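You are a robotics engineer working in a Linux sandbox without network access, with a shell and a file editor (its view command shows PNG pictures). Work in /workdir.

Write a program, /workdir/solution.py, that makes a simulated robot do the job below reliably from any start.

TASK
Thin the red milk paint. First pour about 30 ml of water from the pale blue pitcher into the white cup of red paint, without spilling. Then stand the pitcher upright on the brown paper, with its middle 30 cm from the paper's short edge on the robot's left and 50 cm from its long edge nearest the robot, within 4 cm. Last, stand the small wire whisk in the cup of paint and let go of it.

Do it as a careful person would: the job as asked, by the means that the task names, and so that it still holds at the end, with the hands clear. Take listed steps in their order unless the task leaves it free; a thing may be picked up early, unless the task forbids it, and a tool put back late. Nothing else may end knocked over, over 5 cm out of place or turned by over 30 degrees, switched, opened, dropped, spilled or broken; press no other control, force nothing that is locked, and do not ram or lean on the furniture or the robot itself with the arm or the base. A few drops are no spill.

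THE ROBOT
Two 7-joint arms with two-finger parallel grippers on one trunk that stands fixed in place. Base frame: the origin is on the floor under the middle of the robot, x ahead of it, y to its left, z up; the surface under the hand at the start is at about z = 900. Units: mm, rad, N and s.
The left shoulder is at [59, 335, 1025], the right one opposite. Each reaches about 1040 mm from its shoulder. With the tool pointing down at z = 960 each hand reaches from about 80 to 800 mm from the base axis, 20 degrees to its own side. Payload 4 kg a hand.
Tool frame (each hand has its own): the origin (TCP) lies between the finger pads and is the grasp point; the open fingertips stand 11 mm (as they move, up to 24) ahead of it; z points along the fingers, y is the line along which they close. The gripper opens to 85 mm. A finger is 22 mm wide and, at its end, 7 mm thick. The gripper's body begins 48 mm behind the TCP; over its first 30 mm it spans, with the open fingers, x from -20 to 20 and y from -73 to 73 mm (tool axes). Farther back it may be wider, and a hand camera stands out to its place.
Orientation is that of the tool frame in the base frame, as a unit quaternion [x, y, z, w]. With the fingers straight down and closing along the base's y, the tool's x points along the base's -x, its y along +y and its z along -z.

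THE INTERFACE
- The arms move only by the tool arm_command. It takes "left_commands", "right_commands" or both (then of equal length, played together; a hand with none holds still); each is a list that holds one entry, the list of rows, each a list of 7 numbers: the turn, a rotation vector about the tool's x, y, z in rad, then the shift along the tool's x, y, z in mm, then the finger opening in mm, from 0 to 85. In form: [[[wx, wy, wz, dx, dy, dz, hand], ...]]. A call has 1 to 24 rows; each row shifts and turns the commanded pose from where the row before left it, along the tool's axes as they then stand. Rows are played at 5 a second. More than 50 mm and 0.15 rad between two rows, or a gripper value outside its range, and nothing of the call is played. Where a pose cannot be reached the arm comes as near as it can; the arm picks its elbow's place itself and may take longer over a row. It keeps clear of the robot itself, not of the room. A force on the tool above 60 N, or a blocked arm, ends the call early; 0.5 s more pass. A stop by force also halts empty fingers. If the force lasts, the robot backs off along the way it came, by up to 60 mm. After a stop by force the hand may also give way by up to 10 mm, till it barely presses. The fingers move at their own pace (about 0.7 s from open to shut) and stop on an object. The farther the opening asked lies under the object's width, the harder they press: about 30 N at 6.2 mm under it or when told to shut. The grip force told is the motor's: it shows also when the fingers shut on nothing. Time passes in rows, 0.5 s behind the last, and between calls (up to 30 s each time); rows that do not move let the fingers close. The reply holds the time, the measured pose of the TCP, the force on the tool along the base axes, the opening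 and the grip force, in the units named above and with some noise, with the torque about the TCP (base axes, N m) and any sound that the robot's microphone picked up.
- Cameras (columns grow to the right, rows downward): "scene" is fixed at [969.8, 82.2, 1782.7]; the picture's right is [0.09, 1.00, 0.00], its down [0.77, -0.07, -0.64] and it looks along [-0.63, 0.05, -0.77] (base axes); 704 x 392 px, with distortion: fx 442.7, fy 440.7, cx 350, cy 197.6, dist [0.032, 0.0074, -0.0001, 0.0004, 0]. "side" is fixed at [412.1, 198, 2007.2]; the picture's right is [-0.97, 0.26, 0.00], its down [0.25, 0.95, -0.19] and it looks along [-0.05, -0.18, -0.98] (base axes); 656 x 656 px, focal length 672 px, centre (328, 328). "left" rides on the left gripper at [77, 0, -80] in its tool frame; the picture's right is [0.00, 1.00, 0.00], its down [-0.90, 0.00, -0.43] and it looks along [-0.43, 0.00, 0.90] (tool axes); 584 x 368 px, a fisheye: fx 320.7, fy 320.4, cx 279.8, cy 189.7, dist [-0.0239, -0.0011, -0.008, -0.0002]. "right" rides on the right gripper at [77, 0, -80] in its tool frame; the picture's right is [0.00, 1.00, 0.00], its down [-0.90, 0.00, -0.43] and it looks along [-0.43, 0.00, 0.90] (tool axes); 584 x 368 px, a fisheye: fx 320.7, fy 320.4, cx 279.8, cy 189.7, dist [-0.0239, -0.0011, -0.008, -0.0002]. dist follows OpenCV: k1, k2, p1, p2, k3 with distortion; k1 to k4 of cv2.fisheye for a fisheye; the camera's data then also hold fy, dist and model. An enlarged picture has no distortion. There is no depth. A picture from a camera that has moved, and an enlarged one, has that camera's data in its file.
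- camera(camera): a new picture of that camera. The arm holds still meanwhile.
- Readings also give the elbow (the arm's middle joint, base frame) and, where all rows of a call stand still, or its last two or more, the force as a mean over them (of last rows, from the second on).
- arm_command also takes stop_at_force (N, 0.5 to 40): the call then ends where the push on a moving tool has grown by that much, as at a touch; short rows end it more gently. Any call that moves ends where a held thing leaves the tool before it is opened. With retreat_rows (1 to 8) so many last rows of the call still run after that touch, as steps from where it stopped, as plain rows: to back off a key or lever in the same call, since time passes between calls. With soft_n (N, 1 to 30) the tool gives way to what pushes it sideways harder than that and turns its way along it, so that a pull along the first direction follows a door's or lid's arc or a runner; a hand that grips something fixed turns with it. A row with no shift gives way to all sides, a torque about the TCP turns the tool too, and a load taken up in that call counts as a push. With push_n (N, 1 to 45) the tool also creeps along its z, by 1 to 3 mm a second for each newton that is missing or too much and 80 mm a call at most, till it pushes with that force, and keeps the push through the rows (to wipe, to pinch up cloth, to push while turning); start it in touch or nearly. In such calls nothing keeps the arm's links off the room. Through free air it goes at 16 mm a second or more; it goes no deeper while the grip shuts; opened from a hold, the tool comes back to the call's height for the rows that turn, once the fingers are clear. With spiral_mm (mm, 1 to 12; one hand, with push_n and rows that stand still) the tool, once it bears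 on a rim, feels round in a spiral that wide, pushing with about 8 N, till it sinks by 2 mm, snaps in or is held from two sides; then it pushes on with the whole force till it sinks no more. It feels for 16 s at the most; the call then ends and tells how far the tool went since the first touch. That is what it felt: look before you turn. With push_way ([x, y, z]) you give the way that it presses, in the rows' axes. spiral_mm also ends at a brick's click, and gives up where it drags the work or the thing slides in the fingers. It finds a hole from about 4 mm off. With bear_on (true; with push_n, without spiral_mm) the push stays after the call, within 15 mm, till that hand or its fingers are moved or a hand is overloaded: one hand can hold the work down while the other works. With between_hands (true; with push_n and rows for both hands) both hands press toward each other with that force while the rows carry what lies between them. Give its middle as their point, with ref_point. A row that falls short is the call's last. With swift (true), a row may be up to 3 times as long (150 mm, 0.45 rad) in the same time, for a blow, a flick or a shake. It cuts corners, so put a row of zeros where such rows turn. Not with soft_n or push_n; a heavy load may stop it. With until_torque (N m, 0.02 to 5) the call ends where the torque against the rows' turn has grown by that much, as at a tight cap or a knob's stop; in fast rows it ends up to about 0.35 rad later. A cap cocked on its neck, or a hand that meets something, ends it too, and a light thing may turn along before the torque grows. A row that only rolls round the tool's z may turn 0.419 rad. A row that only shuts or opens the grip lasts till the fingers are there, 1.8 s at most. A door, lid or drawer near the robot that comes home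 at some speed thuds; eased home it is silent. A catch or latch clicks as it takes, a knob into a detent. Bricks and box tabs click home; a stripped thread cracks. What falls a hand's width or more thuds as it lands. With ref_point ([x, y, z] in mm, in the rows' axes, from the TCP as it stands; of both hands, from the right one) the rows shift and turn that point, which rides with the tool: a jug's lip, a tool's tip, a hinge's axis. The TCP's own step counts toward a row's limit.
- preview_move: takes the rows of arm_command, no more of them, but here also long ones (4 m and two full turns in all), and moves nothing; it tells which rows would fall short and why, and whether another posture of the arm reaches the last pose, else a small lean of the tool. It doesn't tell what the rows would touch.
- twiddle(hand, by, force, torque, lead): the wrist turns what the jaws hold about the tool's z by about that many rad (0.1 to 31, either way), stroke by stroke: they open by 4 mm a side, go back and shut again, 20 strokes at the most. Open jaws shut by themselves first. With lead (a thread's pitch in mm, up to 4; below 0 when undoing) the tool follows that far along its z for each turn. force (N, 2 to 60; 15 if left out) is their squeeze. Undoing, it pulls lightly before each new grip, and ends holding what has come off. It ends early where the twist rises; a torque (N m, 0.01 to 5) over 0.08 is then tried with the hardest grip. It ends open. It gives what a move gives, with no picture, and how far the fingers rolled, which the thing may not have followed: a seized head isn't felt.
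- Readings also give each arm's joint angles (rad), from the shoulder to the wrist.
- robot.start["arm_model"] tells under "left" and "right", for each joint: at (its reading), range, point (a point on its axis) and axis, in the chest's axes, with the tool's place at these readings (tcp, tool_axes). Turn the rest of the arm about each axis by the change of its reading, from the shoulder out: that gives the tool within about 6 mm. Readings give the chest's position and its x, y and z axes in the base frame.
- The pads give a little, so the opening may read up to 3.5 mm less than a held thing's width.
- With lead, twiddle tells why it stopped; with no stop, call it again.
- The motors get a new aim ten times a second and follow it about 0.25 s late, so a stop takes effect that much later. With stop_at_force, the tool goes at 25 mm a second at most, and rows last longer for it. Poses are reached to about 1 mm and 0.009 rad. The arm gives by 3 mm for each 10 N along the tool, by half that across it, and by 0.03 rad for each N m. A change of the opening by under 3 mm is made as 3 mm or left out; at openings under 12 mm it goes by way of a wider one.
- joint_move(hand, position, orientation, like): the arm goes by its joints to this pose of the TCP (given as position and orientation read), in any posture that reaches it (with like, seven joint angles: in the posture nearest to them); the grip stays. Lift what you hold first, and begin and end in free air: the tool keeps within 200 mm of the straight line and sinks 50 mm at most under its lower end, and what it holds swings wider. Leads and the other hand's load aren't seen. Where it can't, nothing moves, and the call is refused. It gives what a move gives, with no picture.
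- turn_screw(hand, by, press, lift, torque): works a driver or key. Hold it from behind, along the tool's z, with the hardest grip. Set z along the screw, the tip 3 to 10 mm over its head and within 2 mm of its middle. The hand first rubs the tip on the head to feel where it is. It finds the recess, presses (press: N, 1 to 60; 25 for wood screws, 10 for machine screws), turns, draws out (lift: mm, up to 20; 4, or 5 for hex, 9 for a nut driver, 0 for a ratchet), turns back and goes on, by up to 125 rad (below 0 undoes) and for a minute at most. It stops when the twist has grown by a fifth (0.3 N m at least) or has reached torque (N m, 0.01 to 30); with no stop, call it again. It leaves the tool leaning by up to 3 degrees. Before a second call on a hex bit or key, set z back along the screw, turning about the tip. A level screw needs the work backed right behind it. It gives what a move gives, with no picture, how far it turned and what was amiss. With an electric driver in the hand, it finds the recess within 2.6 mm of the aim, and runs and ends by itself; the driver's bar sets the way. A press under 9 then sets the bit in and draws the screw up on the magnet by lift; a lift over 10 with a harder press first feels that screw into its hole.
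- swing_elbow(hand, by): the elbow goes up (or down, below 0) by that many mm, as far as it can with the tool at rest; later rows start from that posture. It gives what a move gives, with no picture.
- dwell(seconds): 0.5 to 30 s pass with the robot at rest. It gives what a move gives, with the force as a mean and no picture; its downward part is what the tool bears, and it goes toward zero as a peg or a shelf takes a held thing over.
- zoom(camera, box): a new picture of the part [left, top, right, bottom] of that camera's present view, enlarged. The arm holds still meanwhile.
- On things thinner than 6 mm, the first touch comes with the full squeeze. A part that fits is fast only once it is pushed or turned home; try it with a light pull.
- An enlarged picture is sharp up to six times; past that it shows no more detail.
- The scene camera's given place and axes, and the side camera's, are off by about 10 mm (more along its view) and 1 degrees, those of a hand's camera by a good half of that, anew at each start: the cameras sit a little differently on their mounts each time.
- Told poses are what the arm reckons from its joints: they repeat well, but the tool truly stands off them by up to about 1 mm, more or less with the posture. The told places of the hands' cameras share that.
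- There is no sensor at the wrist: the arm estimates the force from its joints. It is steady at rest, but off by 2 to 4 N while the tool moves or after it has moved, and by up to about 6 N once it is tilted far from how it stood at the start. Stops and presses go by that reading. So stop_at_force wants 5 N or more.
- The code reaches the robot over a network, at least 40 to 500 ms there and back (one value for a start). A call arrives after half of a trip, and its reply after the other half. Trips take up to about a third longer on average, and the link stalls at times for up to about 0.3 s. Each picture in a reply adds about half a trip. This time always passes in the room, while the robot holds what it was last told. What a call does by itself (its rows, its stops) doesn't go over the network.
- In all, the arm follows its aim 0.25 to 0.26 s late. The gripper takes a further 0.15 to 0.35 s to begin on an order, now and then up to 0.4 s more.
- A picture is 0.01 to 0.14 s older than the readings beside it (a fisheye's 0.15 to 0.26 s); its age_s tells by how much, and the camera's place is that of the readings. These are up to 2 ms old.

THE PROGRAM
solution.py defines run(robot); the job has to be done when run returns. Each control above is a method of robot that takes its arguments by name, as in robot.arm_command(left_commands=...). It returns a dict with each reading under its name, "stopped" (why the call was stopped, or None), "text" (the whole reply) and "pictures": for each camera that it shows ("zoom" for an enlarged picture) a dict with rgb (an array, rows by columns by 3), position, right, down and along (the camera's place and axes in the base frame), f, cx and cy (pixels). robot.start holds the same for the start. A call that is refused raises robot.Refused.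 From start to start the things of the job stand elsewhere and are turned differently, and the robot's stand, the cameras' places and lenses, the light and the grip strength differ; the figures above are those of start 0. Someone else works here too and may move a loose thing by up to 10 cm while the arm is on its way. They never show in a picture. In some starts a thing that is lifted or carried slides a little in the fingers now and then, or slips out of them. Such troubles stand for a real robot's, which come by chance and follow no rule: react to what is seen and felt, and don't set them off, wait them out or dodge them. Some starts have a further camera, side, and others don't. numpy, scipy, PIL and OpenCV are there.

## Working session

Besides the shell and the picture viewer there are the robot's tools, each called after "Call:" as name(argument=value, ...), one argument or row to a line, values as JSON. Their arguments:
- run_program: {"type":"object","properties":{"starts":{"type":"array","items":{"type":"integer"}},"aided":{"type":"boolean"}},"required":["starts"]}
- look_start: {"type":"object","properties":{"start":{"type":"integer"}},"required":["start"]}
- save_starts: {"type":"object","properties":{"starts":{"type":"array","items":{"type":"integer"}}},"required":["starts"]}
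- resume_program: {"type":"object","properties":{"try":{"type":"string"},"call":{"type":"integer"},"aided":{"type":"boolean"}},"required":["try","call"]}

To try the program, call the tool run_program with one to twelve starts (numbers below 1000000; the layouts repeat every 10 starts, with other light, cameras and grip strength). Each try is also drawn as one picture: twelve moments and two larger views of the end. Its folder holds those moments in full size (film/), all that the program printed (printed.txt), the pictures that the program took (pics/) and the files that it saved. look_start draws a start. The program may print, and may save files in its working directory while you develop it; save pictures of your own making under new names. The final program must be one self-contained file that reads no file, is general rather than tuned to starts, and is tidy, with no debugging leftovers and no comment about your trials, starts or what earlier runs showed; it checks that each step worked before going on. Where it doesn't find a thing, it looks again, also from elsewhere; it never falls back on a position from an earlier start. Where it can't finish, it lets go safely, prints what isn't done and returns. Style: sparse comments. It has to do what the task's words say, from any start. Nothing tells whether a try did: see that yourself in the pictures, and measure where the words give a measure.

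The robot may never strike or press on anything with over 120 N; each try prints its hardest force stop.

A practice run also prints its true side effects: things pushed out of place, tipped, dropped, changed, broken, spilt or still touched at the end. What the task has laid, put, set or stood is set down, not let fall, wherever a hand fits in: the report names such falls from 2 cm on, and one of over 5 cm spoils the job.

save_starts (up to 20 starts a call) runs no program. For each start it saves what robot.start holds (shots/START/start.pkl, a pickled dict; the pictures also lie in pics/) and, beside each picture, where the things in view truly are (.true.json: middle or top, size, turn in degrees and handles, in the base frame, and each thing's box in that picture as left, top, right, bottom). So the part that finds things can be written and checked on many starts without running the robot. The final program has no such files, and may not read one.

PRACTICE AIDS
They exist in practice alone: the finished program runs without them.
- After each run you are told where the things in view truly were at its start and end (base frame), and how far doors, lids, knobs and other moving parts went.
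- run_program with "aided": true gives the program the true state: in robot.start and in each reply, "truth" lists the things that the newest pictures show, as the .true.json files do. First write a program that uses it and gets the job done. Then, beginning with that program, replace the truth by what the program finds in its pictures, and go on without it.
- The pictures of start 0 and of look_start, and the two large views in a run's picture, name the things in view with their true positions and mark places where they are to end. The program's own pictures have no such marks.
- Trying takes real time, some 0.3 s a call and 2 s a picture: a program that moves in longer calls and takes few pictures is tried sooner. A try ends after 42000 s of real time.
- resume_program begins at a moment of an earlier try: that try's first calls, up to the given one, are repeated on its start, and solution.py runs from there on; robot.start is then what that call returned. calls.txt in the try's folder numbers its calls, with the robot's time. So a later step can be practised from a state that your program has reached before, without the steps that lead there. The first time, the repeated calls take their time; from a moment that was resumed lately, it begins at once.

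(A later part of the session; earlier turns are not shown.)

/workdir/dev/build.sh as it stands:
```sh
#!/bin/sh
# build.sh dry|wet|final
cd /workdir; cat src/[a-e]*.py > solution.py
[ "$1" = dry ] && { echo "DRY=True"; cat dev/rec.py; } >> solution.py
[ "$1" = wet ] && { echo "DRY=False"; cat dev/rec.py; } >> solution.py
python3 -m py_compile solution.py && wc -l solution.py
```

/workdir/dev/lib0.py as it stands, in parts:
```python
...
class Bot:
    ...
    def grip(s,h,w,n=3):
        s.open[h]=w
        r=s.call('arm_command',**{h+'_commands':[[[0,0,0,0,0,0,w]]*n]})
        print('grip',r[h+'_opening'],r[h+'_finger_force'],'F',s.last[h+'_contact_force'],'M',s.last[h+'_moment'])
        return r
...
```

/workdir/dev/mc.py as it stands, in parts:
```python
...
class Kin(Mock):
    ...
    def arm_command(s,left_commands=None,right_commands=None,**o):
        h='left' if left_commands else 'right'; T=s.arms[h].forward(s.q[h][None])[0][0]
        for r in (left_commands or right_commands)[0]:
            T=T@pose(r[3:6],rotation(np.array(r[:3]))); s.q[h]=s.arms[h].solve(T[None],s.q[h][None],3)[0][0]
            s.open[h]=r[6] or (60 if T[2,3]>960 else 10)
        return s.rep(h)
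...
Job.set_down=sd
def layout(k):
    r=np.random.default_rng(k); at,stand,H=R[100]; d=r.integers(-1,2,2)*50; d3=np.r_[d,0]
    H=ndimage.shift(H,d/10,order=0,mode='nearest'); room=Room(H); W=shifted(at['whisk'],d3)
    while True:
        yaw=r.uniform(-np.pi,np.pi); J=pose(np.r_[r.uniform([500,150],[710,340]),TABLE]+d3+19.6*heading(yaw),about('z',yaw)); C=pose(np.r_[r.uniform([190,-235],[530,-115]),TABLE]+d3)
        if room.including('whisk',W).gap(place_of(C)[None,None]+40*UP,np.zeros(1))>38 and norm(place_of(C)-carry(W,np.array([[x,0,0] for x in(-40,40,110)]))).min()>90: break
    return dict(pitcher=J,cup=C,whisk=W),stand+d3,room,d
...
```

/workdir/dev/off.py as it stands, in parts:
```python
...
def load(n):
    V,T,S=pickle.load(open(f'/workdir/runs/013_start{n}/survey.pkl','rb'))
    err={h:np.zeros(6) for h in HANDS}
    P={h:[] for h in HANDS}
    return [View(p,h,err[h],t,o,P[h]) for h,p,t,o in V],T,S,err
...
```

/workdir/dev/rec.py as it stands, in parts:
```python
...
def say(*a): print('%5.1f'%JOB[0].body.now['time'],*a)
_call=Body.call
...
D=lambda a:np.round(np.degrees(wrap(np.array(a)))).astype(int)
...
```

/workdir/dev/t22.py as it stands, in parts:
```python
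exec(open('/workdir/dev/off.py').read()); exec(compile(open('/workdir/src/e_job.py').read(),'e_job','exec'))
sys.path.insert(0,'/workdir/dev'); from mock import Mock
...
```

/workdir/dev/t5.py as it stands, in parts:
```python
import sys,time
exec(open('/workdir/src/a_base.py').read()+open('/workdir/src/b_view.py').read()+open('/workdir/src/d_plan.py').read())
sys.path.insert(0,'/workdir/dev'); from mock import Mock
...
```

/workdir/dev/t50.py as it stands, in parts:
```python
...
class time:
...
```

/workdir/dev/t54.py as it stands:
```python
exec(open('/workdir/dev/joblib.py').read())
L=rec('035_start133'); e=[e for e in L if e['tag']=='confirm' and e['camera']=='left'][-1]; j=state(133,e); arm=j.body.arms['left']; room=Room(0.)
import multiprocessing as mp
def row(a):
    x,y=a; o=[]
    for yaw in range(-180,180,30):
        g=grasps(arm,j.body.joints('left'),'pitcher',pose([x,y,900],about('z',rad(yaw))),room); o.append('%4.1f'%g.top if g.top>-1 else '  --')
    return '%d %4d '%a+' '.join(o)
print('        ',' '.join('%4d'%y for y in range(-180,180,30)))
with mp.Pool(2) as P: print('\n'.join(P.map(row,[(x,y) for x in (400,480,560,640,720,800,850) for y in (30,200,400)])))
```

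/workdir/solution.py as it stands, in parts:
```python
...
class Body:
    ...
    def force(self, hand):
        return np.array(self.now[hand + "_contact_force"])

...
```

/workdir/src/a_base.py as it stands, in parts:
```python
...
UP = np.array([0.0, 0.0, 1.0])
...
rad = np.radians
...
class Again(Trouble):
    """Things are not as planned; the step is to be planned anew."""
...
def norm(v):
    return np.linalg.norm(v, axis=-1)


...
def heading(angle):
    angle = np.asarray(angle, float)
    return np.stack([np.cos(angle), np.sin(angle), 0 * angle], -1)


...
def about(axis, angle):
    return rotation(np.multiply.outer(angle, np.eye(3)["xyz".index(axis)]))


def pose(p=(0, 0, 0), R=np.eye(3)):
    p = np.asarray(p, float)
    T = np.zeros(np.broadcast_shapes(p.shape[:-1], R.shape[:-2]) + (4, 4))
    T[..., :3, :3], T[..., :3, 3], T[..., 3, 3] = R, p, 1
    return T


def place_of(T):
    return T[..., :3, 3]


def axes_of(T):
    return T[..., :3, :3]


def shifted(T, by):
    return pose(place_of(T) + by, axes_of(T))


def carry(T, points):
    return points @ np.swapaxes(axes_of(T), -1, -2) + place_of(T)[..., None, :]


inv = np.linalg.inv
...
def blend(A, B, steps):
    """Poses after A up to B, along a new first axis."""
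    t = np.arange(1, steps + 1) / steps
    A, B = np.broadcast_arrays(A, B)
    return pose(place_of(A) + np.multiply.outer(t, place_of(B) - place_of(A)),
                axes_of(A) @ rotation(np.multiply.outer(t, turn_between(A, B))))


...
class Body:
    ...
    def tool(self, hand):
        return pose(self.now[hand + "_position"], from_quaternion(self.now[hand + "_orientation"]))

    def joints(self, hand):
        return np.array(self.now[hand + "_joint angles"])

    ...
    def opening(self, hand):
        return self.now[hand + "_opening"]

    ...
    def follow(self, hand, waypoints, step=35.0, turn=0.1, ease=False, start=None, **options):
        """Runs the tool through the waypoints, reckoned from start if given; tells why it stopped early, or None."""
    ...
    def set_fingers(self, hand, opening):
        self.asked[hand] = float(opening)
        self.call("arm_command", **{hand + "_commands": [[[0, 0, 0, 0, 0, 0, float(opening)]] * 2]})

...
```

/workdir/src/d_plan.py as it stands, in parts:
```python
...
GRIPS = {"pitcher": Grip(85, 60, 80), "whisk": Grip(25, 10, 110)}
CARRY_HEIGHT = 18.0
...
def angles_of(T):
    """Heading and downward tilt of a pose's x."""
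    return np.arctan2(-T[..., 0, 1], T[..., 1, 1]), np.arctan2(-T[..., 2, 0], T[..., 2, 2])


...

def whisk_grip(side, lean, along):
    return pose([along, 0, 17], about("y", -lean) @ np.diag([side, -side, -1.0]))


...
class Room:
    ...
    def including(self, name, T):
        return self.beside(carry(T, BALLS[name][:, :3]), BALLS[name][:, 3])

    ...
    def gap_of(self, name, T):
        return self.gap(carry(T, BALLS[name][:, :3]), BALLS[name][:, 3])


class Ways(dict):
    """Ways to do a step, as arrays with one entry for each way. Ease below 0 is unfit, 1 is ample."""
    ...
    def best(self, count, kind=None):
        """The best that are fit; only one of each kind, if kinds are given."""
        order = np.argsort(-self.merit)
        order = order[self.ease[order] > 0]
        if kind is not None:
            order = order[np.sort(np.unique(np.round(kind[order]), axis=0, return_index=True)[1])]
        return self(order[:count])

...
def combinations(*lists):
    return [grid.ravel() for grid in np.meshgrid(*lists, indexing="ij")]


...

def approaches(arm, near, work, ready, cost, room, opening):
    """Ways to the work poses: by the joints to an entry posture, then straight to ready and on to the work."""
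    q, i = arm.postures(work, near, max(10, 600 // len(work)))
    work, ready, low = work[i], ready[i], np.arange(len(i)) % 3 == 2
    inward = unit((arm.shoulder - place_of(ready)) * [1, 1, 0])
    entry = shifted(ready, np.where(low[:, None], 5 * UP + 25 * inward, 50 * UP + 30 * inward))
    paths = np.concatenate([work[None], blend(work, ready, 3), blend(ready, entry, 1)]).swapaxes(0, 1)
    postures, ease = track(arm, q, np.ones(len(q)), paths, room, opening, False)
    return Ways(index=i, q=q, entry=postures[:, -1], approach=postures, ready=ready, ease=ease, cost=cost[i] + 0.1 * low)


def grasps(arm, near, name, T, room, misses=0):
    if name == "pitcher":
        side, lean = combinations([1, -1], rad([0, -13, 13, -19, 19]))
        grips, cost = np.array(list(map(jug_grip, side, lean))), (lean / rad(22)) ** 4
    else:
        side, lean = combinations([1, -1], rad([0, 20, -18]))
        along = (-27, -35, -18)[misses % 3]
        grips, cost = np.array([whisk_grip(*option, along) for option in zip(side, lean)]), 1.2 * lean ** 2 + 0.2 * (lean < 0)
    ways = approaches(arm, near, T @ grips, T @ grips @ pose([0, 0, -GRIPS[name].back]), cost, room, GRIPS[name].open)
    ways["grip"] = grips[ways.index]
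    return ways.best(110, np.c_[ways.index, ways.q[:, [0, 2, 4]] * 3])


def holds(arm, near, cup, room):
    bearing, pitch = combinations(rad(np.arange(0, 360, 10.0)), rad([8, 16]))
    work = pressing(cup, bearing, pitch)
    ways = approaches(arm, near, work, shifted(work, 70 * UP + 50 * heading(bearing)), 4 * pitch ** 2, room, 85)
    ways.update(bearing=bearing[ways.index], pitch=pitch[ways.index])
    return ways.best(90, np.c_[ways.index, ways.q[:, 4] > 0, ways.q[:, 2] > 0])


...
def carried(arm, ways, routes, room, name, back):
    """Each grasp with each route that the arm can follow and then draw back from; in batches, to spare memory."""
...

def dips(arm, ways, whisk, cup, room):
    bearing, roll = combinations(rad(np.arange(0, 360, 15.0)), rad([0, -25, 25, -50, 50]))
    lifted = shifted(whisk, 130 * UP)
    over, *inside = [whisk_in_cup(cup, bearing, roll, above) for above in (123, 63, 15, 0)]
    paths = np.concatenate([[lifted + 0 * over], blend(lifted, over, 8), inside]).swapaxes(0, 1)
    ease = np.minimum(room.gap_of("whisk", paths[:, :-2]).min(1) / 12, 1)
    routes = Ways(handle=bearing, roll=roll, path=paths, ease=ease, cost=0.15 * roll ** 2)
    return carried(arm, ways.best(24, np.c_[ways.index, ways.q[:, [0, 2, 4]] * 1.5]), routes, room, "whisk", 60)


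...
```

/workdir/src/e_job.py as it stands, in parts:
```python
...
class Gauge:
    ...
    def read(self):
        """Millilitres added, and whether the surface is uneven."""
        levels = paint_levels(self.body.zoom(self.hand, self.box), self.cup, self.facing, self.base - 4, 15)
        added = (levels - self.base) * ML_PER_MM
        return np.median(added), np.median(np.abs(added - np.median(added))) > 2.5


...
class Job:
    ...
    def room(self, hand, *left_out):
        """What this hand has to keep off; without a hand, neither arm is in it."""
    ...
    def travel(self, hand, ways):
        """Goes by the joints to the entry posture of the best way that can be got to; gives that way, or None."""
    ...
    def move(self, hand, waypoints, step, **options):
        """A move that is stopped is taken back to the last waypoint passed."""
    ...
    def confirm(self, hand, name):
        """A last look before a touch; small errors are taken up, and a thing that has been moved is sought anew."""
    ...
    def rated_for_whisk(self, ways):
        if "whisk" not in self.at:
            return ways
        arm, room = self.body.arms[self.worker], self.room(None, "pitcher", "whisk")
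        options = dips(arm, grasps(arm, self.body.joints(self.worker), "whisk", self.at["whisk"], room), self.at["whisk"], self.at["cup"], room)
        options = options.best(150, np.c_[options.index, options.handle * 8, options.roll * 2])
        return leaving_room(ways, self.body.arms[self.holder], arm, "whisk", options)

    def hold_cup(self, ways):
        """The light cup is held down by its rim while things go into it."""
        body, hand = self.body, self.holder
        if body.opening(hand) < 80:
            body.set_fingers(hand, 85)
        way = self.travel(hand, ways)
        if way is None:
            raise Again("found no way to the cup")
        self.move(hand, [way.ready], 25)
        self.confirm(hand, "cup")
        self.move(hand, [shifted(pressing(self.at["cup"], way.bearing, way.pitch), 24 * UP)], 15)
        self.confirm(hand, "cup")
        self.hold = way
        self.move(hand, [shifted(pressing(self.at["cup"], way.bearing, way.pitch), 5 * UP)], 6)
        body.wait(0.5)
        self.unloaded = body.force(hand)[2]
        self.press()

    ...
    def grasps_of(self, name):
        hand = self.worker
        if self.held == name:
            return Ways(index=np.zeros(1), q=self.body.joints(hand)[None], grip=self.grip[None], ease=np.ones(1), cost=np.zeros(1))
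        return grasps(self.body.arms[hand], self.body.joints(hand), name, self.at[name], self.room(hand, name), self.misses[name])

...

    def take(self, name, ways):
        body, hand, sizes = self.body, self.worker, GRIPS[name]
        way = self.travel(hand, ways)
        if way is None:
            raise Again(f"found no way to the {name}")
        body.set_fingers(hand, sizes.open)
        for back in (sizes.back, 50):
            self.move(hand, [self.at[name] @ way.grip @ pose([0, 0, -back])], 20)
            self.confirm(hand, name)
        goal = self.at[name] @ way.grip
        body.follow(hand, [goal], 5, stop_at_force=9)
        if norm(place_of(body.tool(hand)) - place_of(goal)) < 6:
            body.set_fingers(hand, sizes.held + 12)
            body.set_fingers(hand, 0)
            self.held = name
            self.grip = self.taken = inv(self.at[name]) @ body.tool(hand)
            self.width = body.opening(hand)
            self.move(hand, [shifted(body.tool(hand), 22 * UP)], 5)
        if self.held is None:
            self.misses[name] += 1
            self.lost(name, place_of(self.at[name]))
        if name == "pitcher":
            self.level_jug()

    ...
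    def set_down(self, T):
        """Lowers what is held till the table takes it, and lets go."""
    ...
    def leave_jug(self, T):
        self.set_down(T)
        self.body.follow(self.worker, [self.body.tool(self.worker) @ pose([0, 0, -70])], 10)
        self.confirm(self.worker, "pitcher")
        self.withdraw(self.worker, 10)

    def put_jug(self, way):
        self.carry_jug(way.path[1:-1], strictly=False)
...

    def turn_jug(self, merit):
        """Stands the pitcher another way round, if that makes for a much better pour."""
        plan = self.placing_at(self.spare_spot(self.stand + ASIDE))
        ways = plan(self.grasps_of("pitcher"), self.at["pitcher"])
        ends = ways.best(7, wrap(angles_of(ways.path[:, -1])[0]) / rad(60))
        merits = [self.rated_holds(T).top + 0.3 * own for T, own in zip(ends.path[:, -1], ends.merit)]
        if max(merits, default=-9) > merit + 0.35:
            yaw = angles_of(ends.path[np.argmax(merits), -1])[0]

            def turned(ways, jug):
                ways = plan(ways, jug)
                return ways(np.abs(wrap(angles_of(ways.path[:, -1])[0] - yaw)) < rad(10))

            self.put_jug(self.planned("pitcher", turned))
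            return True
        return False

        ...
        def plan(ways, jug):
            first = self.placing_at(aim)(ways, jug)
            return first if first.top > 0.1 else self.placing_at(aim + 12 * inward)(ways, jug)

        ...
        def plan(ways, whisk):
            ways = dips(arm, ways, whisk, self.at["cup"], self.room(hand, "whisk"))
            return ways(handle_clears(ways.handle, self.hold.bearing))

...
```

```bash
cd /workdir; cat dev/rec.py; python3 dev/t54.py; ls runs | sed 's/_start.*//' | uniq -c | tr '\n' ' '
```

```text
import pickle,sys,time,traceback
np.set_printoptions(linewidth=200,suppress=True,precision=2)
FL=[0,0]; LOG=[]; TRUTH={}; JOB=[]; VIEWS=[]
def tjug():
    t=TRUTH.get('pale blue pitcher'); return t and (np.array(t['centre'],float),t['yaw'],t['tilt'])
def say(*a): print('%5.1f'%JOB[0].body.now['time'],*a)
_call=Body.call
def call(self,name,**a):
    try: r=_call(self,name,**a)
    except self.robot.Refused as e: say('REFUSED',name,str(e)[:120]); raise
    for t in r.get('truth',[]) or []: TRUTH[t['name']]=t
    if r.get('stopped'): say('STOP',name,str(r['stopped'])[:80])
    j=JOB[0]
    if j.hold is not None and j.unloaded is not None:
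        f=self.force(j.holder)[2]-j.unloaded; z=self.tool(j.holder)[2,3]
        if abs(f-FL[0])>3 or abs(z-FL[1])>.7: say('Fz %.1f z %.1f'%(f,z),name,list(a)[-1]); FL[:]=f,z
    if 'sound' in r.get('text','') or 'heard' in r.get('text',''): say('SOUND',[l for l in r['text'].splitlines() if 'sound' in l or 'heard' in l])
    return r
Body.call=call
_view=Body.view
def view(self,camera,p):
    v=_view(self,camera,p); j=JOB[0]; f=sys._getframe(2); tag=f.f_code.co_name if f.f_code.co_name[0]!='<' else f.f_back.f_code.co_name
    LOG.append(dict(tag=tag,time=self.now['time'],camera=camera,pic={**p,'rgb':cv2.imencode('.png',np.ascontiguousarray(p['rgb']))[1]},err=self.mount_error[camera],tools={h:self.tool(h) for h in HANDS},opening={h:self.opening(h) for h in HANDS},q={h:self.joints(h) for h in HANDS},truth=dict(TRUTH),at=dict(j.at),held=j.held,grip=j.grip,bearing=None if j.hold is None else j.hold.bearing))
    return v
Body.view=view
_fit=fit_shape; SH=[0]
SS=[]
def fit_shape(*a,**k):
    T,s=_fit(*a,**k); SH[0]=s; SS.append(s); return T,s
def errs(name,T):
    if name=='pitcher' and tjug():
        c,y,t=tjug(); yaw,tilt=angles_of(T); return 'err %s yaw %.1f tilt %.1f/%d'%(np.round((carry(T,np.array([[-19.6,0,78.]]))[0]-c)@about('z',yaw),1),np.degrees(wrap(yaw-rad(y))),np.degrees(np.arccos(min(T[2,2],1))),t)
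    t=TRUTH.get({'cup':'paint cup','whisk':'mini whisk'}.get(name))
    if t: return 'err %s tilt %s'%(np.round(carry(T,np.array([[36.5 if name=='whisk' else 0,0,0]]))[0,:2]-t['centre'][:2],1),t['tilt'])
    return ''
def wrapm(cls,name,after=None,before=None):
    f=getattr(cls,name)
    def g(self,*a,**k):
        if before: before(self,*a)
        r=f(self,*a,**k)
        if after: after(self,r,*a)
        return r
    setattr(cls,name,g)
D=lambda a:np.round(np.degrees(wrap(np.array(a)))).astype(int)
wrapm(Job,'__init__',lambda s,r,*a:JOB.append(s))
wrapm(Job,'survey',lambda s,r:say('survey',len(LOG),*[n+' '+errs(n,T) for n,T in s.at.items()],s.stand.round()))
wrapm(Job,'confirm',lambda s,r,h,n:say('confirm',n,errs(n,s.at[n]),'share %.2f'%SH[0] if n!='cup' else ''))
wrapm(Job,'search',lambda s,r,h,n,x:say('search',n,errs(n,s.at[n])),lambda s,h,n,x:say('searching',n,'share %.2f'%SH[0]))
wrapm(Job,'see_grip',lambda s,r,*h:say('grip',errs('pitcher',s.pose_of('pitcher')),'sh',(np.array(SS[-6:])*100).astype(int),'turn',np.degrees(rotvec(axes_of(s.grip@inv(s.taken)))).round(1),'mm %.1f'%norm(place_of(inv(s.taken)@s.grip)),'open',s.body.opening(s.worker),'z %.0f'%(place_of(s.pose_of('pitcher'))[2]-TABLE)))
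G0=[None]
def _lv(s): G0[0]=s.grip
wrapm(Job,'level_jug',None,_lv)
wrapm(Job,'rated_holds',lambda s,r,J:say('holds',D(angles_of(J)[0]),D(r.bearing[:1]),r.merit[:1]))
wrapm(Job,'press',lambda s,r:say('press',D(s.hold.bearing),D(s.hold.pitch),s.body.force(s.holder),s.unloaded))
wrapm(Job,'travel',lambda s,r,h,w:say('travel',h,None if r is None else {k:(D(r[k]).tolist() if k in('yaw','handle','roll','bearing') else round(float(r[k]),2)) for k in('index','yaw','handle','roll','bearing','ease','cost') if k in r}) if r is None or 'index' in r else None)
WAY=[None]
def _pl(s,r,n,*p):
    WAY[0]=r; say('way',n,{k:(D(r[k]).tolist() if k in('yaw','handle','roll') else round(float(r[k]),2)) for k in('yaw','swing','handle','roll','ease','cost') if k in r},'open',s.body.opening(s.worker))
wrapm(Job,'planned',_pl)
wrapm(Job,'set_down',lambda s,r,T:say('set down dz %.1f'%(place_of(s.body.tool(s.worker)@inv(s.grip))[2]-place_of(T)[2])))
wrapm(Job,'stand_whisk',lambda s,r:say('whisk share %.2f'%SH[0],TRUTH.get('mini whisk'),TRUTH.get('paint cup')))
def _rd(s,r):
    j=JOB[0]; c=TRUTH.get('paint cup',{}); say('gauge tilt %.1f'%np.degrees(angles_of(j.pose_of('pitcher'))[1]),'ml %.1f'%r[0]+'~'*int(r[1]),'Fz %.0f'%(j.body.force(j.holder)[2]-j.unloaded),j.body.opening(j.worker),c.get('centre'),c.get('tilt'),'real %.0f'%(time.time()-T0))
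_read=Gauge.read
wrapm(Gauge,'read',_rd)
GA=[]
wrapm(Stream,'weigh',lambda s,r,t,*a:say('stream brink %.1f out %.1f churn %d beat %.1f'%(np.degrees(s.likely(s.brink)),s.likely(s.after(t)),s.likely(s.churns),2*t)))
wrapm(Stream,'settle',None,lambda s,a:say('SETTLE %.1f expected %.1f'%(a,s.likely(s.out))))
wrapm(Gauge,'__init__',lambda s,r,*a:(GA.append(s),say('base %.1f'%np.median(s.base))))
def _fin(s,r):
    if GA and s.hold is not None: say('FINAL ml %.1f'%_read(GA[0])[0],'reckoned %.1f'%s.poured)
wrapm(Job,'stand_jug',_fin)
wrapm(Job,'free_cup',lambda s,r:say('freed real %.0f'%(time.time()-T0)))
if DRY:
    def meter(self,yaw):
        self.move(self.worker,[pouring(self.at['cup'],yaw,FIRST_TILT)@self.grip],5,turn=.02); g=Gauge(self.body,self.holder,self.at['cup'],self.hold.bearing)
        self.tilt=FIRST_TILT; self.tip(yaw,rad(44),.03); g.read(); self.tip(yaw,FIRST_TILT,.03); self.poured=30
    Job.meter=meter
_att=attempt
def attempt(*a):
    try: return _att(*a)
    except Exception as e:
        if not isinstance(e,Trouble): traceback.print_exc(file=sys.stdout)
        raise
_run=run
def run(robot):
    global T0
    T0=time.time(); out=sys.stdout; sys.stdout=open('out.txt','w',buffering=1)
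    for t in robot.start.get('truth',[]) or []: TRUTH[t['name']]=t
    try: _run(robot)
    except Exception: traceback.print_exc(file=sys.stdout)
    finally:
        say('end real %.1f min'%((time.time()-T0)/60)); sys.stdout=out; pickle.dump(LOG,open('log.pkl','wb'))
         -180 -150 -120  -90  -60  -30    0   30   60   90  120  150
400   30  1.0  1.0  1.0  0.9  0.8  0.8  0.9  1.0  1.0  1.0  1.0  1.0
400  200  1.0  1.0  1.0  1.0  0.9  0.9  0.9  1.0  1.0  1.0  1.0  1.0
400  400  1.0  1.0  1.0  1.0  1.0  0.9  0.9  0.9  1.0  1.0  1.0  1.0
480   30  1.0  1.0  1.0  0.9  0.8  0.5  0.9  0.9  1.0  1.0  1.0  1.0
480  200  1.0  1.0  1.0  1.0  0.9  0.8  0.8  0.9  1.0  1.0  1.0  1.0
480  400  1.0  1.0  1.0  1.0  1.0  0.9  0.9  0.9  0.9  1.0  1.0  1.0
560   30  1.0  1.0  0.9  0.9  0.7   --  0.7  0.9  0.9  1.0  1.0  1.0
560  200  1.0  1.0  1.0  0.9  0.9  0.7  0.7  0.9  0.9  1.0  1.0  1.0
560  400  1.0  1.0  1.0  1.0  0.9  0.9  0.6  0.8  0.9  1.0  1.0  1.0
640   30  0.9  0.9  0.9  0.9  0.1   -- -0.2  0.8  0.9  0.9  0.9  0.4
640  200  1.0  1.0  0.9  0.9  0.9  0.2 -0.2  0.8  0.9  0.9  1.0  1.0
640  400  1.0  1.0  1.0  0.9  0.9  0.8 -0.5  0.5  0.9  0.9  1.0  1.0
720   30   --  0.4  0.4  0.3   --   --   -- -0.1  0.4  0.4 -0.2   --
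720  200 -0.1  0.9  0.9  0.9  0.4   --   --  0.3  0.9  0.9  0.9  0.5
720  400 -0.1  0.8  0.9  0.9  0.9  0.2   --   --  0.7  0.9  0.9  0.9
800   30   --   --   --   --   --   --   --   --   --   --   --   --
800  200   --   --  0.3  0.2   --   --   --   -- -0.2  0.3   --   --
800  400   --   --  0.2  0.4 -0.0   --   --   --   --  0.4  0.4   --
850   30   --   --   --   --   --   --   --   --   --   --   --   --
850  200   --   --   --   --   --   --   --   --   --   --   --   --
850  400   --   --   --   --   --   --   --   --   --   --   --   --
      1 002       1 003       1 004       1 005       1 006       1 007       1 008       1 009       1 010       1 011       2 012      10 013       1 014       1 015       1 016       1 017       1 018       1 019       1 020       1 021       4 023       2 024       3 025       9 026       7 027       3 028      11 029      10 030      12 032      12 033      10 034      10 035      12 036      10 037      10 038       8 039      10 040      12 041      10 042      10 043      12 044      12 045 
```

```bash
cd /workdir; sed -n 50,95p src/c2_colour.py; python3 - <<'E'
import json,glob
f=sorted(glob.glob('/workdir/shots/6/pics/*true.json'))
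print(f); 
for t in json.load(open(f[-1])) if isinstance(json.load(open(f[-1])),list) else json.load(open(f[-1])).values(): print(t)
E
```

```text
    return (total / np.maximum(count, 1)).astype(np.float32), count > 0


# ---------------------------------------------------------------- shapes, as lists of convex parts

def ring(radius, height):
    return radius * heading(np.arange(48) * np.pi / 24) + height * UP


def lathe(rings):
    return [np.r_[a, b] for a, b in zip(rings, rings[1:])]


def tube(points, width, thickness):
    """Rings along a curve in the xz plane."""
    across = np.cross(unit(np.gradient(points, axis=0)), [0, 1, 0])
    c, s, _ = heading(np.arange(12) * np.pi / 6).T[..., None]
    return [p + c * a * thickness / 2 + s * [0, width / 2, 0] for p, a in zip(points, across)]


def jug_rings():
    """The pitcher's frame: origin under the body's axis, x toward the spout."""
    rings = [ring(radius, height) for height, radius in [
        (0, 42), (15, 56), (30, 63.7), (45, 66.6), (60, 66.6), (75, 64), (90, 58.8), (105, 53.4), (116, 48.5)]]
    angle, knots = np.abs(np.degrees(wrap(np.arange(48) * np.pi / 24))), [0, 7.5, 15, 30, 60, 90, 135, 180]
    rim = ring(1, 1) * np.interp(angle, knots, [72, 70.8, 67.3, 58.2, 53.6, 51.6, 54.5, 58.8])[:, None]
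    rim[:, 2] = np.interp(angle, knots, [147, 146.5, 146.5, 143.5, 142.5, 141, 143.3, 145.5])
    return rings + [rings[-1] + (rim - rings[-1]) * [0.3, 0.3, 0.5], rim]


JUG_LIP = np.array([72, 0, 147.0])
JUG_MIDDLE = np.array([-12, 0, 0.0])
JUG_HANDLE = np.array([[-60, 0, 39], [-88, 0, 60], [-99, 0, 79], [-103, 0, 103], [-96, 0, 135], [-85, 0, 150], [-72, 0, 140],
                       [-52, 0, 125.0]])
JUG_BODY = lathe(jug_rings())
JUG_EAR = lathe(tube(JUG_HANDLE, 16, 13))
JUG = JUG_BODY + JUG_EAR
CUP_RIM, CUP_RADIUS = 75.0, 57.0
# The whisk's frame: origin in the middle of the handle, x toward the wires.
WHISK_HANDLE = lathe(tube(np.array([[-42, 0, 0], [42, 0, 0.0]]), 11, 11))
WHISK_HEAD = np.array([104.5, 0, 0])
SHAPES = {"pitcher": JUG, "cup": lathe([ring(46, 0), ring(60, CUP_RIM)]),
          "whisk": WHISK_HANDLE + lathe(tube(np.array([[42, 0, 0], [125, 0, 0.0]]), 34, 34))}


def silhouette(view, T, shape):
['/workdir/shots/6/pics/000_left.true.json', '/workdir/shots/6/pics/000_right.true.json', '/workdir/shots/6/pics/000_scene.true.json', '/workdir/shots/6/pics/000_side.true.json']
0.0
[{'name': 'pale blue pitcher', 'centre': [621.0, 328.0, 978.0], 'size': [182.0, 134.0, 156.0], 'yaw': 39.0, 'tilt': 0, 'foot_top_z': [900.0, 1056.0], 'handles': [[557.0, 275.0, 1000.0]], 'box': [84, 473, 187, 564]}, {'name': 'paint cup', 'centre': [225.0, -186.0, 938.0], 'size': [114.0, 111.0, 75.0], 'yaw': -66.0, 'tilt': 0, 'foot_top_z': [900.0, 976.0], 'box': [331, 171, 397, 240]}, {'name': 'papered table top', 'top': [540.0, -350.0, 900.0], 'size': [1380.0, 700.0], 'yaw': -90.0}, {'name': 'mini whisk', 'centre': [316.0, -49.0, 912.0], 'size': [173.0, 33.0, 32.0], 'yaw': -6.0, 'tilt': 4, 'foot_top_z': [889.0, 934.0], 'box': [272, 277, 364, 295]}, {'name': 'white mixing cup', 'centre':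 [280.0, 545.0, 938.0], 'size': [114.0, 111.0, 75.0], 'yaw': -90.0, 'tilt': 0, 'foot_top_z': [900.0, 975.0], 'box': [326, 598, 402, 656]}, {'name': 'kitchen scale tare button', 'centre': [238.0, 679.0, 919.0], 'handles': [[238.0, 679.0, 921.0]], 'moves': 'slides', 'axis': [0.0, 0.0, -1.0], 'now': -0.0, 'shut_open': [0.0, 2.0]}, {'name': 'two-inch paint brush', 'centre': [405.0, 7.0, 907.0], 'size': [274.0, 52.0, 14.0], 'yaw': 4.0, 'tilt': 0, 'foot_top_z': [900.0, 914.0], 'box': [195, 307, 346, 345]}, {'name': 'bottle cap', 'centre': [326.0, 273.0, 1030.0], 'size': [30.0, 30.0, 16.0], 'yaw': -28.0, 'tilt': 0, 'foot_top_z': [1022.0, 1038.0], 'box': [314, 457, 334, 477]}, {'name': 'kitchen scale', 'centre': [320.0, 740.0, 909.0], 'size': [170.0, 220.0, 18.0], 'yaw': -86.0, 'tilt': 0, 'foot_top_z': [900.0, 918.0]}, {'name': 'powder spoon', 'centre': [475.0, 650.0, 909.0], 'size': [189.0, 39.0, 18.0], 'yaw': -87.0, 'tilt': 0, 'foot_top_z': [900.0, 918.0], 'handles': [[474.0, 676.0, 908.0]], 'box': [234, 645, 253, 656]}, {'name': 'yellow mixing cup', 'centre': [580.0, 550.0, 938.0], 'size': [114.0, 111.0, 75.0], 'yaw': -90.0, 'tilt': 0, 'foot_top_z': [900.0, 975.0], 'box': [136, 614, 212, 656]}, {'name': 'bonding agent bottle', 'centre': [326.0, 273.0, 967.0], 'size': [59.0, 59.0, 133.0], 'yaw': -28.0, 'tilt': 0, 'foot_top_z': [900.0, 1033.0], 'box': [306, 447, 342, 485]}, {'name': 'kraft paper sheet', 'centre': [534.0, -366.0, 900.0], 'corners': [[887.0, -1094.0, 900.0], [888.0, 385.0, 900.0], [172.0, 361.0, 900.0], [165.0, -1089.0, 900.0]], 'top_z': 900.0, 'own_corners': [[172.0, 361.0, 900.0], [165.0, -1089.0, 900.0], [887.0, -1094.0, 900.0], [888.0, 385.0, 900.0]], 'lies_open': 1.0, 'box': [0, 0, 415, 554]}, {'name': 'mixer switch', 'centre': [424.0, 872.0, 933.0], 'handles':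 [[424.0, 872.0, 934.0]], 'moves': 'slides', 'axis': [1.0, 0.0, 0.0], 'now': 0.0, 'shut_open': [0.0, 12.0]}, {'name': 'powder tub', 'centre': [590.0, 760.0, 943.0], 'size': [80.0, 78.0, 85.0], 'yaw': -55.0, 'tilt': 0, 'foot_top_z': [900.0, 985.0]}, {'name': 'cordless paint mixer', 'centre': [423.0, 872.0, 915.0], 'size': [30.0, 126.0, 30.0], 'yaw': -90.0, 'tilt': 0, 'foot_top_z': [900.0, 930.0]}]
```

```bash
cd /workdir; python3 - <<'E'
p='src/d_plan.py'; s=open(p).read()
s=s.replace('''def whisk_grip(side, lean, along):
    return pose([along, 0, 17], about("y", -lean) @ np.diag([side, -side, -1.0]))
''','''def pinch(place, side, lean):
    """The tool in a thing's frame: from above, with a finger on each side of its handle."""
    return pose(place, about("y", -lean) @ np.diag([side, -side, -1.0]))
''')
s=s.replace('''np.array([whisk_grip(*option, along) for option in zip(side, lean)])''','''np.array([pinch([along, 0, 17], *option) for option in zip(side, lean)])''')
s=s.replace('''def dips(arm,''','''def slides(arm, near, jug, room):
    """Ways to pinch the pitcher's handle and slide it over the table to where it is easily taken."""
    side, lean = combinations([1, -1], rad([-40, -20, 0, 25, 50]))
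    grips = np.array([pinch([-90, 0, 135], *option) for option in zip(side, lean)])
    work = jug @ grips
    ways = approaches(arm, near, work, work @ pose([0, 0, -80]), 0.2 * lean ** 2, room.including("pitcher", jug), 50)
    ways["grip"] = grips[ways.index]
    inward = arm.shoulder - place_of(jug)
    length, bearing, swing = combinations([60, 120], np.arctan2(inward[1], inward[0]) + rad([-50, 0, 50]), rad([-60, -30, 0, 30, 60]))
    ends = pose(place_of(jug) + length[:, None] * heading(bearing), axes_of(jug) @ about("z", swing))
    paths = blend(jug, ends, 5).swapaxes(0, 1)
    merits = np.array([grasps(arm, near, "pitcher", end, room).top for end in ends])
    ease = np.minimum(room.gap_of("pitcher", shifted(paths, CARRY_HEIGHT * UP)).min(1) / 4 - 3, 1)
    routes = Ways(path=paths, ease=ease, cost=length / 800 + np.abs(swing) / 8 - merits)
    return carried(arm, ways.best(40, np.c_[ways.index, ways.q[:, [0, 2, 4]] * 1.5]), routes, room, "pitcher", 80)


def dips(arm,''')
open(p,'w').write(s)
p='src/e_job.py'; s=open(p).read()
s=s.replace('''        if way is None:
            raise Again(f"found no way to the {name}")
''','''        if way is None:
            if name == "pitcher":
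                self.slide_jug()
            raise Again(f"found no way to the {name}")
''')
s=s.replace('''    def turn_jug(self, merit):''','''    def slide_jug(self):
        """A pitcher that cannot be lifted where it stands is drawn nearer by its handle."""
        body, hand, seen = self.body, self.worker, self.at["pitcher"]
        way = self.travel(hand, slides(body.arms[hand], body.joints(hand), seen, self.room(hand, "pitcher")))
        if way is None:
            return
        body.set_fingers(hand, 50)
        self.close_in("pitcher", way.grip)
        if self.reach(self.at["pitcher"] @ way.grip):
            body.set_fingers(hand, 26)
            body.set_fingers(hand, 0)
            if body.opening(hand) > 8:
                path = self.at["pitcher"] @ inv(seen) @ way.path
                body.follow(hand, path @ way.grip, 6, turn=0.04, ease=True)
                self.at["pitcher"] = path[norm(place_of(path @ way.grip) - place_of(body.tool(hand))).argmin()]
            body.set_fingers(hand, 50)
        self.back_off_jug()

    def turn_jug(self, merit):''')
s=s.replace('''        ways = plan(self.grasps_of("pitcher"), self.at["pitcher"])
        ends =''','''        ways = plan(self.grasps_of("pitcher"), self.at["pitcher"])
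        if max(ways.top, merit) < -1:
            self.slide_jug()
            raise Again("the pitcher was out of reach")
        ends =''')
s=s.replace('''        self.set_down(T)
        self.body.follow(self.worker, [self.body.tool(self.worker) @ pose([0, 0, -70])], 10)
''','''        self.set_down(T)
        self.back_off_jug()

    def back_off_jug(self):
        self.body.follow(self.worker, [self.body.tool(self.worker) @ pose([0, 0, -70])], 10)
''')
s=s.replace('''        for back in (sizes.back, 50):
            self.move(hand, [self.at[name] @ way.grip @ pose([0, 0, -back])], 20)
            self.confirm(hand, name)
        goal = self.at[name] @ way.grip
        body.follow(hand, [goal], 5, stop_at_force=9)
        if norm(place_of(body.tool(hand)) - place_of(goal)) < 6:
''','''        if self.close_in(name, way.grip):
''')
s=s.replace('''        self.close_in("pitcher", way.grip)
        if self.reach(self.at["pitcher"] @ way.grip):
''','''        if self.close_in("pitcher", way.grip):
''')
s=s.replace('''    def take(self, name, ways):''','''    def close_in(self, name, grip):
        """Brings the open fingers round a thing, looking on the way; tells whether they got there."""
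        for back in (GRIPS[name].back, 50):
            self.move(self.worker, [self.at[name] @ grip @ pose([0, 0, -back])], 20)
            self.confirm(self.worker, name)
        goal = self.at[name] @ grip
        self.body.follow(self.worker, [goal], 5, stop_at_force=9)
        return norm(place_of(self.body.tool(self.worker)) - place_of(goal)) < 6

    def take(self, name, ways):''')
open(p,'w').write(s)
E
sed -i 's/s.open\[h\]=r\[6\] or (60 if T\[2,3\]>960 else 10)/s.open[h]=r[6] or (60 if T[2,3]>960 else 10)/' dev/mc.py
python3 - <<'E'
p='/workdir/dev/mc.py'; s=open(p).read()
s=s.replace('''        h='left' if left_commands else 'right'; T=''','''        if left_commands and right_commands: return {**s.arm_command(left_commands),**s.arm_command(None,right_commands)}
        h='left' if left_commands else 'right'; T=''')
s=s.replace('''def layout(k):''','''_sl=Job.slide_jug
def sl(j):
    a=j.at['pitcher']; t=time.time(); _sl(j); b=j.at['pitcher']; print('slid',(place_of(b)-place_of(a))[:2].round(),D(angles_of(b)[0]-angles_of(a)[0]),'%.0fs'%(time.time()-t),end=' ')
Job.slide_jug=sl
def layout(k):''')
open(p,'w').write(s)
E
time python3 dev/mc.py "[7,29,33,36,45,57,62]"
```

```text
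7 d[50  0] jug [722. 301.] -178 cup [ 399. -199.] 31s slid [-82. -88.] 0 4s the pitcher was out of reach. put found no way on with the pitcher. put OK 
29 d[ 50 -50] jug [659. 150.] 2 cup [ 284. -283.] 63s slid [-50. -33.] 30 3s the pitcher was out of reach. put put OK 
36 d[  0 -50] jug [688. 177.] -37 cup [ 422. -224.] 16s slid [-49. -35.] -30 3s the pitcher was out of reach. put OK 
45 d[50  0] jug [710. 304.] 10 cup [ 413. -141.] 16s slid [-81. -89.] 30 3s the pitcher was out of reach. put OK 
33 d[50  0] jug [741. 198.] 25 cup [ 440. -192.] 91s slid [-59.  11.] 30 3s the pitcher was out of reach. put put found no way on with the pitcher. put OK 
57 d[-50  50] jug [627. 265.] -11 cup [ 274. -166.] 112s slid [-60.   8.] -30 4s the pitcher was out of reach. put put OK 
62 d[0 0] jug [684. 307.] 5 cup [ 270. -136.] 86s slid [-81. -89.] 60 3s the pitcher was out of reach. put put found no way to take the whisk. found no way to t ... whisk. found no way to take the whisk. found no way to take the whisk. Stopped: found no way to take the whisk. Not done: stand the whisk in the cup. 
real	3m28.476s
user	6m44.506s
sys	0m5.312s
```

```bash
cd /workdir; grep -n "slide_jug\|def close_in\|let_go_at\|RELIEF" src/*.py; cat > dev/t70.py <<'E'
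exec(open('/workdir/dev/mc.py').read().split("if __name__")[0])
for k in eval(sys.argv[1]):
    at,stand,room,d=layout(k); j=Job(Kin()); j.at=dict(at); j.stand=stand; j.fixed=room
    W=at['whisk']; print(k,'whisk',place_of(W).round(),D(angles_of(W)[0]),'cup in whisk frame',carry(inv(W),place_of(at['cup'])[None]).round())
    j.at['pitcher']=pose(stand); arm=j.body.arms['left']; room=j.room(None,'whisk')
    g=grasps(arm,j.body.joints('left'),'whisk',W,room); print(' grasps',len(g.ease),g.top,np.bincount(g.index))
    o=dips(arm,g,W,at['cup'],room); print(' dips',len(o.ease),o.top,np.unique(D(o.handle)))
    h=holds(j.body.arms['right'],j.body.joints('right'),at['cup'],j.room(None,'cup')); print(' holds',np.unique(D(h.bearing)))
    r=j.rated_for_whisk(h); print(' leaves',sorted(set(zip(D(r.bearing).tolist(),r.leaves.round(1).tolist()))))
E
python3 dev/t70.py "[44,62,29]"
```

```text
src/a_base.py:263:    def let_go_at(self, hand, waypoints, opening, back, rise):
src/e_job.py:13:RELIEF = 20.0  # how far the pressing hand rises to be free of the cup
src/e_job.py:255:                self.body.shift(self.holder, RELIEF * UP, 4)
src/e_job.py:288:    def close_in(self, name, grip):
src/e_job.py:302:                self.slide_jug()
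src/e_job.py:426:    def slide_jug(self):
src/e_job.py:448:            self.slide_jug()
src/e_job.py:566:        ran = body.let_go_at(hand, way.path[-2:] @ self.grip, sizes.open, 40, RELIEF)
44 whisk [331. -95. 908.] -6 cup in whisk frame [[-27. -90.  -6.]]
 grasps 0 -2.0 []
 dips 0 -2.0 []
 holds [-90 -80 -70 -60 -50 -40 -30]
 leaves [(-90, -2.0), (-80, -2.0), (-70, -2.0), (-60, -2.0), (-50, -2.0), (-40, -2.0), (-30, -2.0)]
62 whisk [281. -45. 908.] -6 cup in whisk frame [[ -2. -91.  -8.]]
 grasps 0 -2.0 []
 dips 0 -2.0 []
 holds [-80 -70 -50 -40 -30 -20]
 leaves [(-80, -2.0), (-70, -2.0), (-50, -2.0), (-40, -2.0), (-30, -2.0), (-20, -2.0)]
29 whisk [331. -95. 908.] -6 cup in whisk frame [[ -28. -191.   -7.]]
 grasps 91 0.9661652240024035 [19  6 16 18 11 21]
 dips 469 0.5195214077742432 [-180 -165 -150 -135 -120 -105  -90  -75  -60  -45  -30  -15    0   15   30   45  135  150  165]
 holds [-110 -100  -90  -80  -70  -60   90]
 leaves [(-110, 0.5), (-100, 0.5), (-90, 0.5), (-80, 0.5), (-70, 0.5), (-60, 0.5), (90, -2.0)]
```

```bash
cd /workdir; cat > dev/t71.py <<'E'
exec(open('/workdir/dev/mc.py').read().split("if __name__")[0])
at,stand,room0,d=layout(6); W=at['whisk']; j=Job(Kin()); arm=j.body.arms['left']
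for x in (-90,-50,0,50,100):
    o=[]
    for y in (-130,-120,-110,-100,-90,-80):
        c=carry(W,np.array([[x,y,0.]]))[0]; c[2]=900
        g=grasps(arm,j.body.joints('left'),'whisk',W,room0.including('cup',pose(c))); o.append('%5.2f'%g.top)
    print(x,*o)
E
python3 dev/t71.py; python3 - <<'E'
p='/workdir/src/d_plan.py'; s=open(p).read()
a=s.index('        side, lean = combinations([1, -1], rad([0, 20, -18]))'); b=s.index('    ways["grip"] = grips[ways.index]\n    return ways.best(110')
s=s[:a]+'''        side, lean, roll = combinations([1, -1], rad([0, 20, -18]), rad([0, -15, 15]))
        along = (-27, -35, -18)[misses % 3]
        grips = pose(R=about("x", roll)) @ [pinch([along, 0, 17 + 15 * abs(r)], s, l) for s, l, r in zip(side, lean, roll)]
        cost = 1.2 * lean ** 2 + 0.2 * (lean < 0) + 2 * np.abs(roll)
    ways = approaches(arm, near, T @ grips, T @ grips @ pose([0, 0, -GRIPS[name].back]), cost, room, GRIPS[name].open)
'''+s[b:]
s=s.replace('''def approaches(arm, near, work, ready, cost, room, opening):''','''def approaches(arm, near, work, ready, cost, room, opening, tries=60):''')
s=s.replace('''max(10, 600 // len(work)))''','''tries)''')
s=s.replace('''4 * pitch ** 2, room, 85)''','''4 * pitch ** 2, room, 85, 10)''')
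open(p,'w').write(s)
E
python3 dev/t71.py
```

```text
-90  0.95  0.81  0.65  0.46  0.26  0.09
-50  0.73  0.48 -0.09 -2.00 -2.00 -2.00
0  0.80  0.61  0.30 -2.00 -2.00 -2.00
50  0.97  0.97  0.97  0.88  0.75  0.61
100  0.97  0.97  0.97  0.97  0.97  0.97
-90  0.95  0.81  0.65  0.46  0.26  0.13
-50  0.73  0.48  0.30  0.16 -0.07 -0.64
0  0.80  0.61  0.30  0.25  0.06 -0.21
50  0.97  0.97  0.97  0.88  0.75  0.61
100  0.97  0.97  0.97  0.97  0.97  0.97
```

```bash
cd /workdir; python3 - <<'E'
p='/workdir/dev/rec.py'; s=open(p).read()
s=s.replace('''def call(self,name,**a):
    try: r=_call(self,name,**a)
''','''CALLS=[]
def call(self,name,**a):
    t0=time.time(); s0=self.now['time']; f=sys._getframe(1); st=[]
    while f and len(st)<7: st.append(f.f_code.co_name); f=f.f_back
    try: r=_call(self,name,**a); CALLS.append((s0,r['time'],time.time()-t0,name,[x for x in st if x not in('g','<lambda>','<listcomp>')]))
''')
s=s.replace("pickle.dump(LOG,open('log.pkl','wb'))","pickle.dump(LOG,open('log.pkl','wb')); pickle.dump(CALLS,open('calls.pkl','wb'))")
open(p,'w').write(s)
E
cat > dev/x9.py <<'E'

_r2=run
def run(robot):
    global grasps
    import os
    if robot.start.get('truth'):
        n=int(os.getcwd().split('start')[-1]); sv=Job.survey; g0=grasps
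        def survey(j):
            sv(j); a=j.at['pitcher']; say('X slide from',place_of(a),D(angles_of(a)[0])); j.slide_jug(); b=j.at['pitcher']; say('X slid',place_of(b)-place_of(a),D(angles_of(b)[0]-angles_of(a)[0]))
        Job.survey=survey
        sf=Body.set_fingers
        def set_fingers(b,h,o): sf(b,h,o); say('fingers',h,o,b.opening(h),b.force(h))
        Body.set_fingers=set_fingers
        if n%2:
            def grasps(arm,near,name,T,room,misses=0):
                w=g0(arm,near,name,T,room,misses)
                if name=='whisk':
                    k=np.abs(w.grip[:,1,2])>.1
                    if k.any(): w=Ways(w(k),cost=w.cost[k]-.5)
                return w
    _r2(robot)
E
sh dev/build.sh wet; cat dev/x9.py >> solution.py; python3 -m py_compile solution.py; python3 dev/mc.py "[44,62]"; (nohup python3 dev/mc1.py "range(66,130)" > dev/mc_b.txt 2>&1 &) ; diff dev/mc.py dev/mc1.py
```

```text
1789 solution.py
44 d[ 50 -50] jug [635. 284.] -87 cup [ 295. -182.] 87s put put OK 
62 d[0 0] jug [684. 307.] 5 cup [ 270. -136.] 98s slid [-81. -89.] 60 3s the pitcher was out of reach. put put OK 
13d12
<         if left_commands and right_commands: return {**s.arm_command(left_commands),**s.arm_command(None,right_commands)}
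34,37d32
< _sl=Job.slide_jug
< def sl(j):
<     a=j.at['pitcher']; t=time.time(); _sl(j); b=j.at['pitcher']; print('slid',(place_of(b)-place_of(a))[:2].round(),D(angles_of(b)[0]-angles_of(a)[0]),'%.0fs'%(time.time()-t),end=' ')
< Job.slide_jug=sl
56c51
<     with mp.Pool(2) as p: p.map(one,eval(sys.argv[1]),1)
---
>     with mp.Pool(1) as p: p.map(one,eval(sys.argv[1]),1)
```

```bash
cd /workdir; pkill -f mc1.py; sed 's/mp.Pool(2)/mp.Pool(1)/' dev/mc.py > dev/mc1.py; mkdir -p old/src10; cp src/* old/src10/; (nohup python3 dev/mc1.py "range(66,140)" > dev/mc_b.txt 2>&1 &) ; sleep 2
```

```text
(no output)
```

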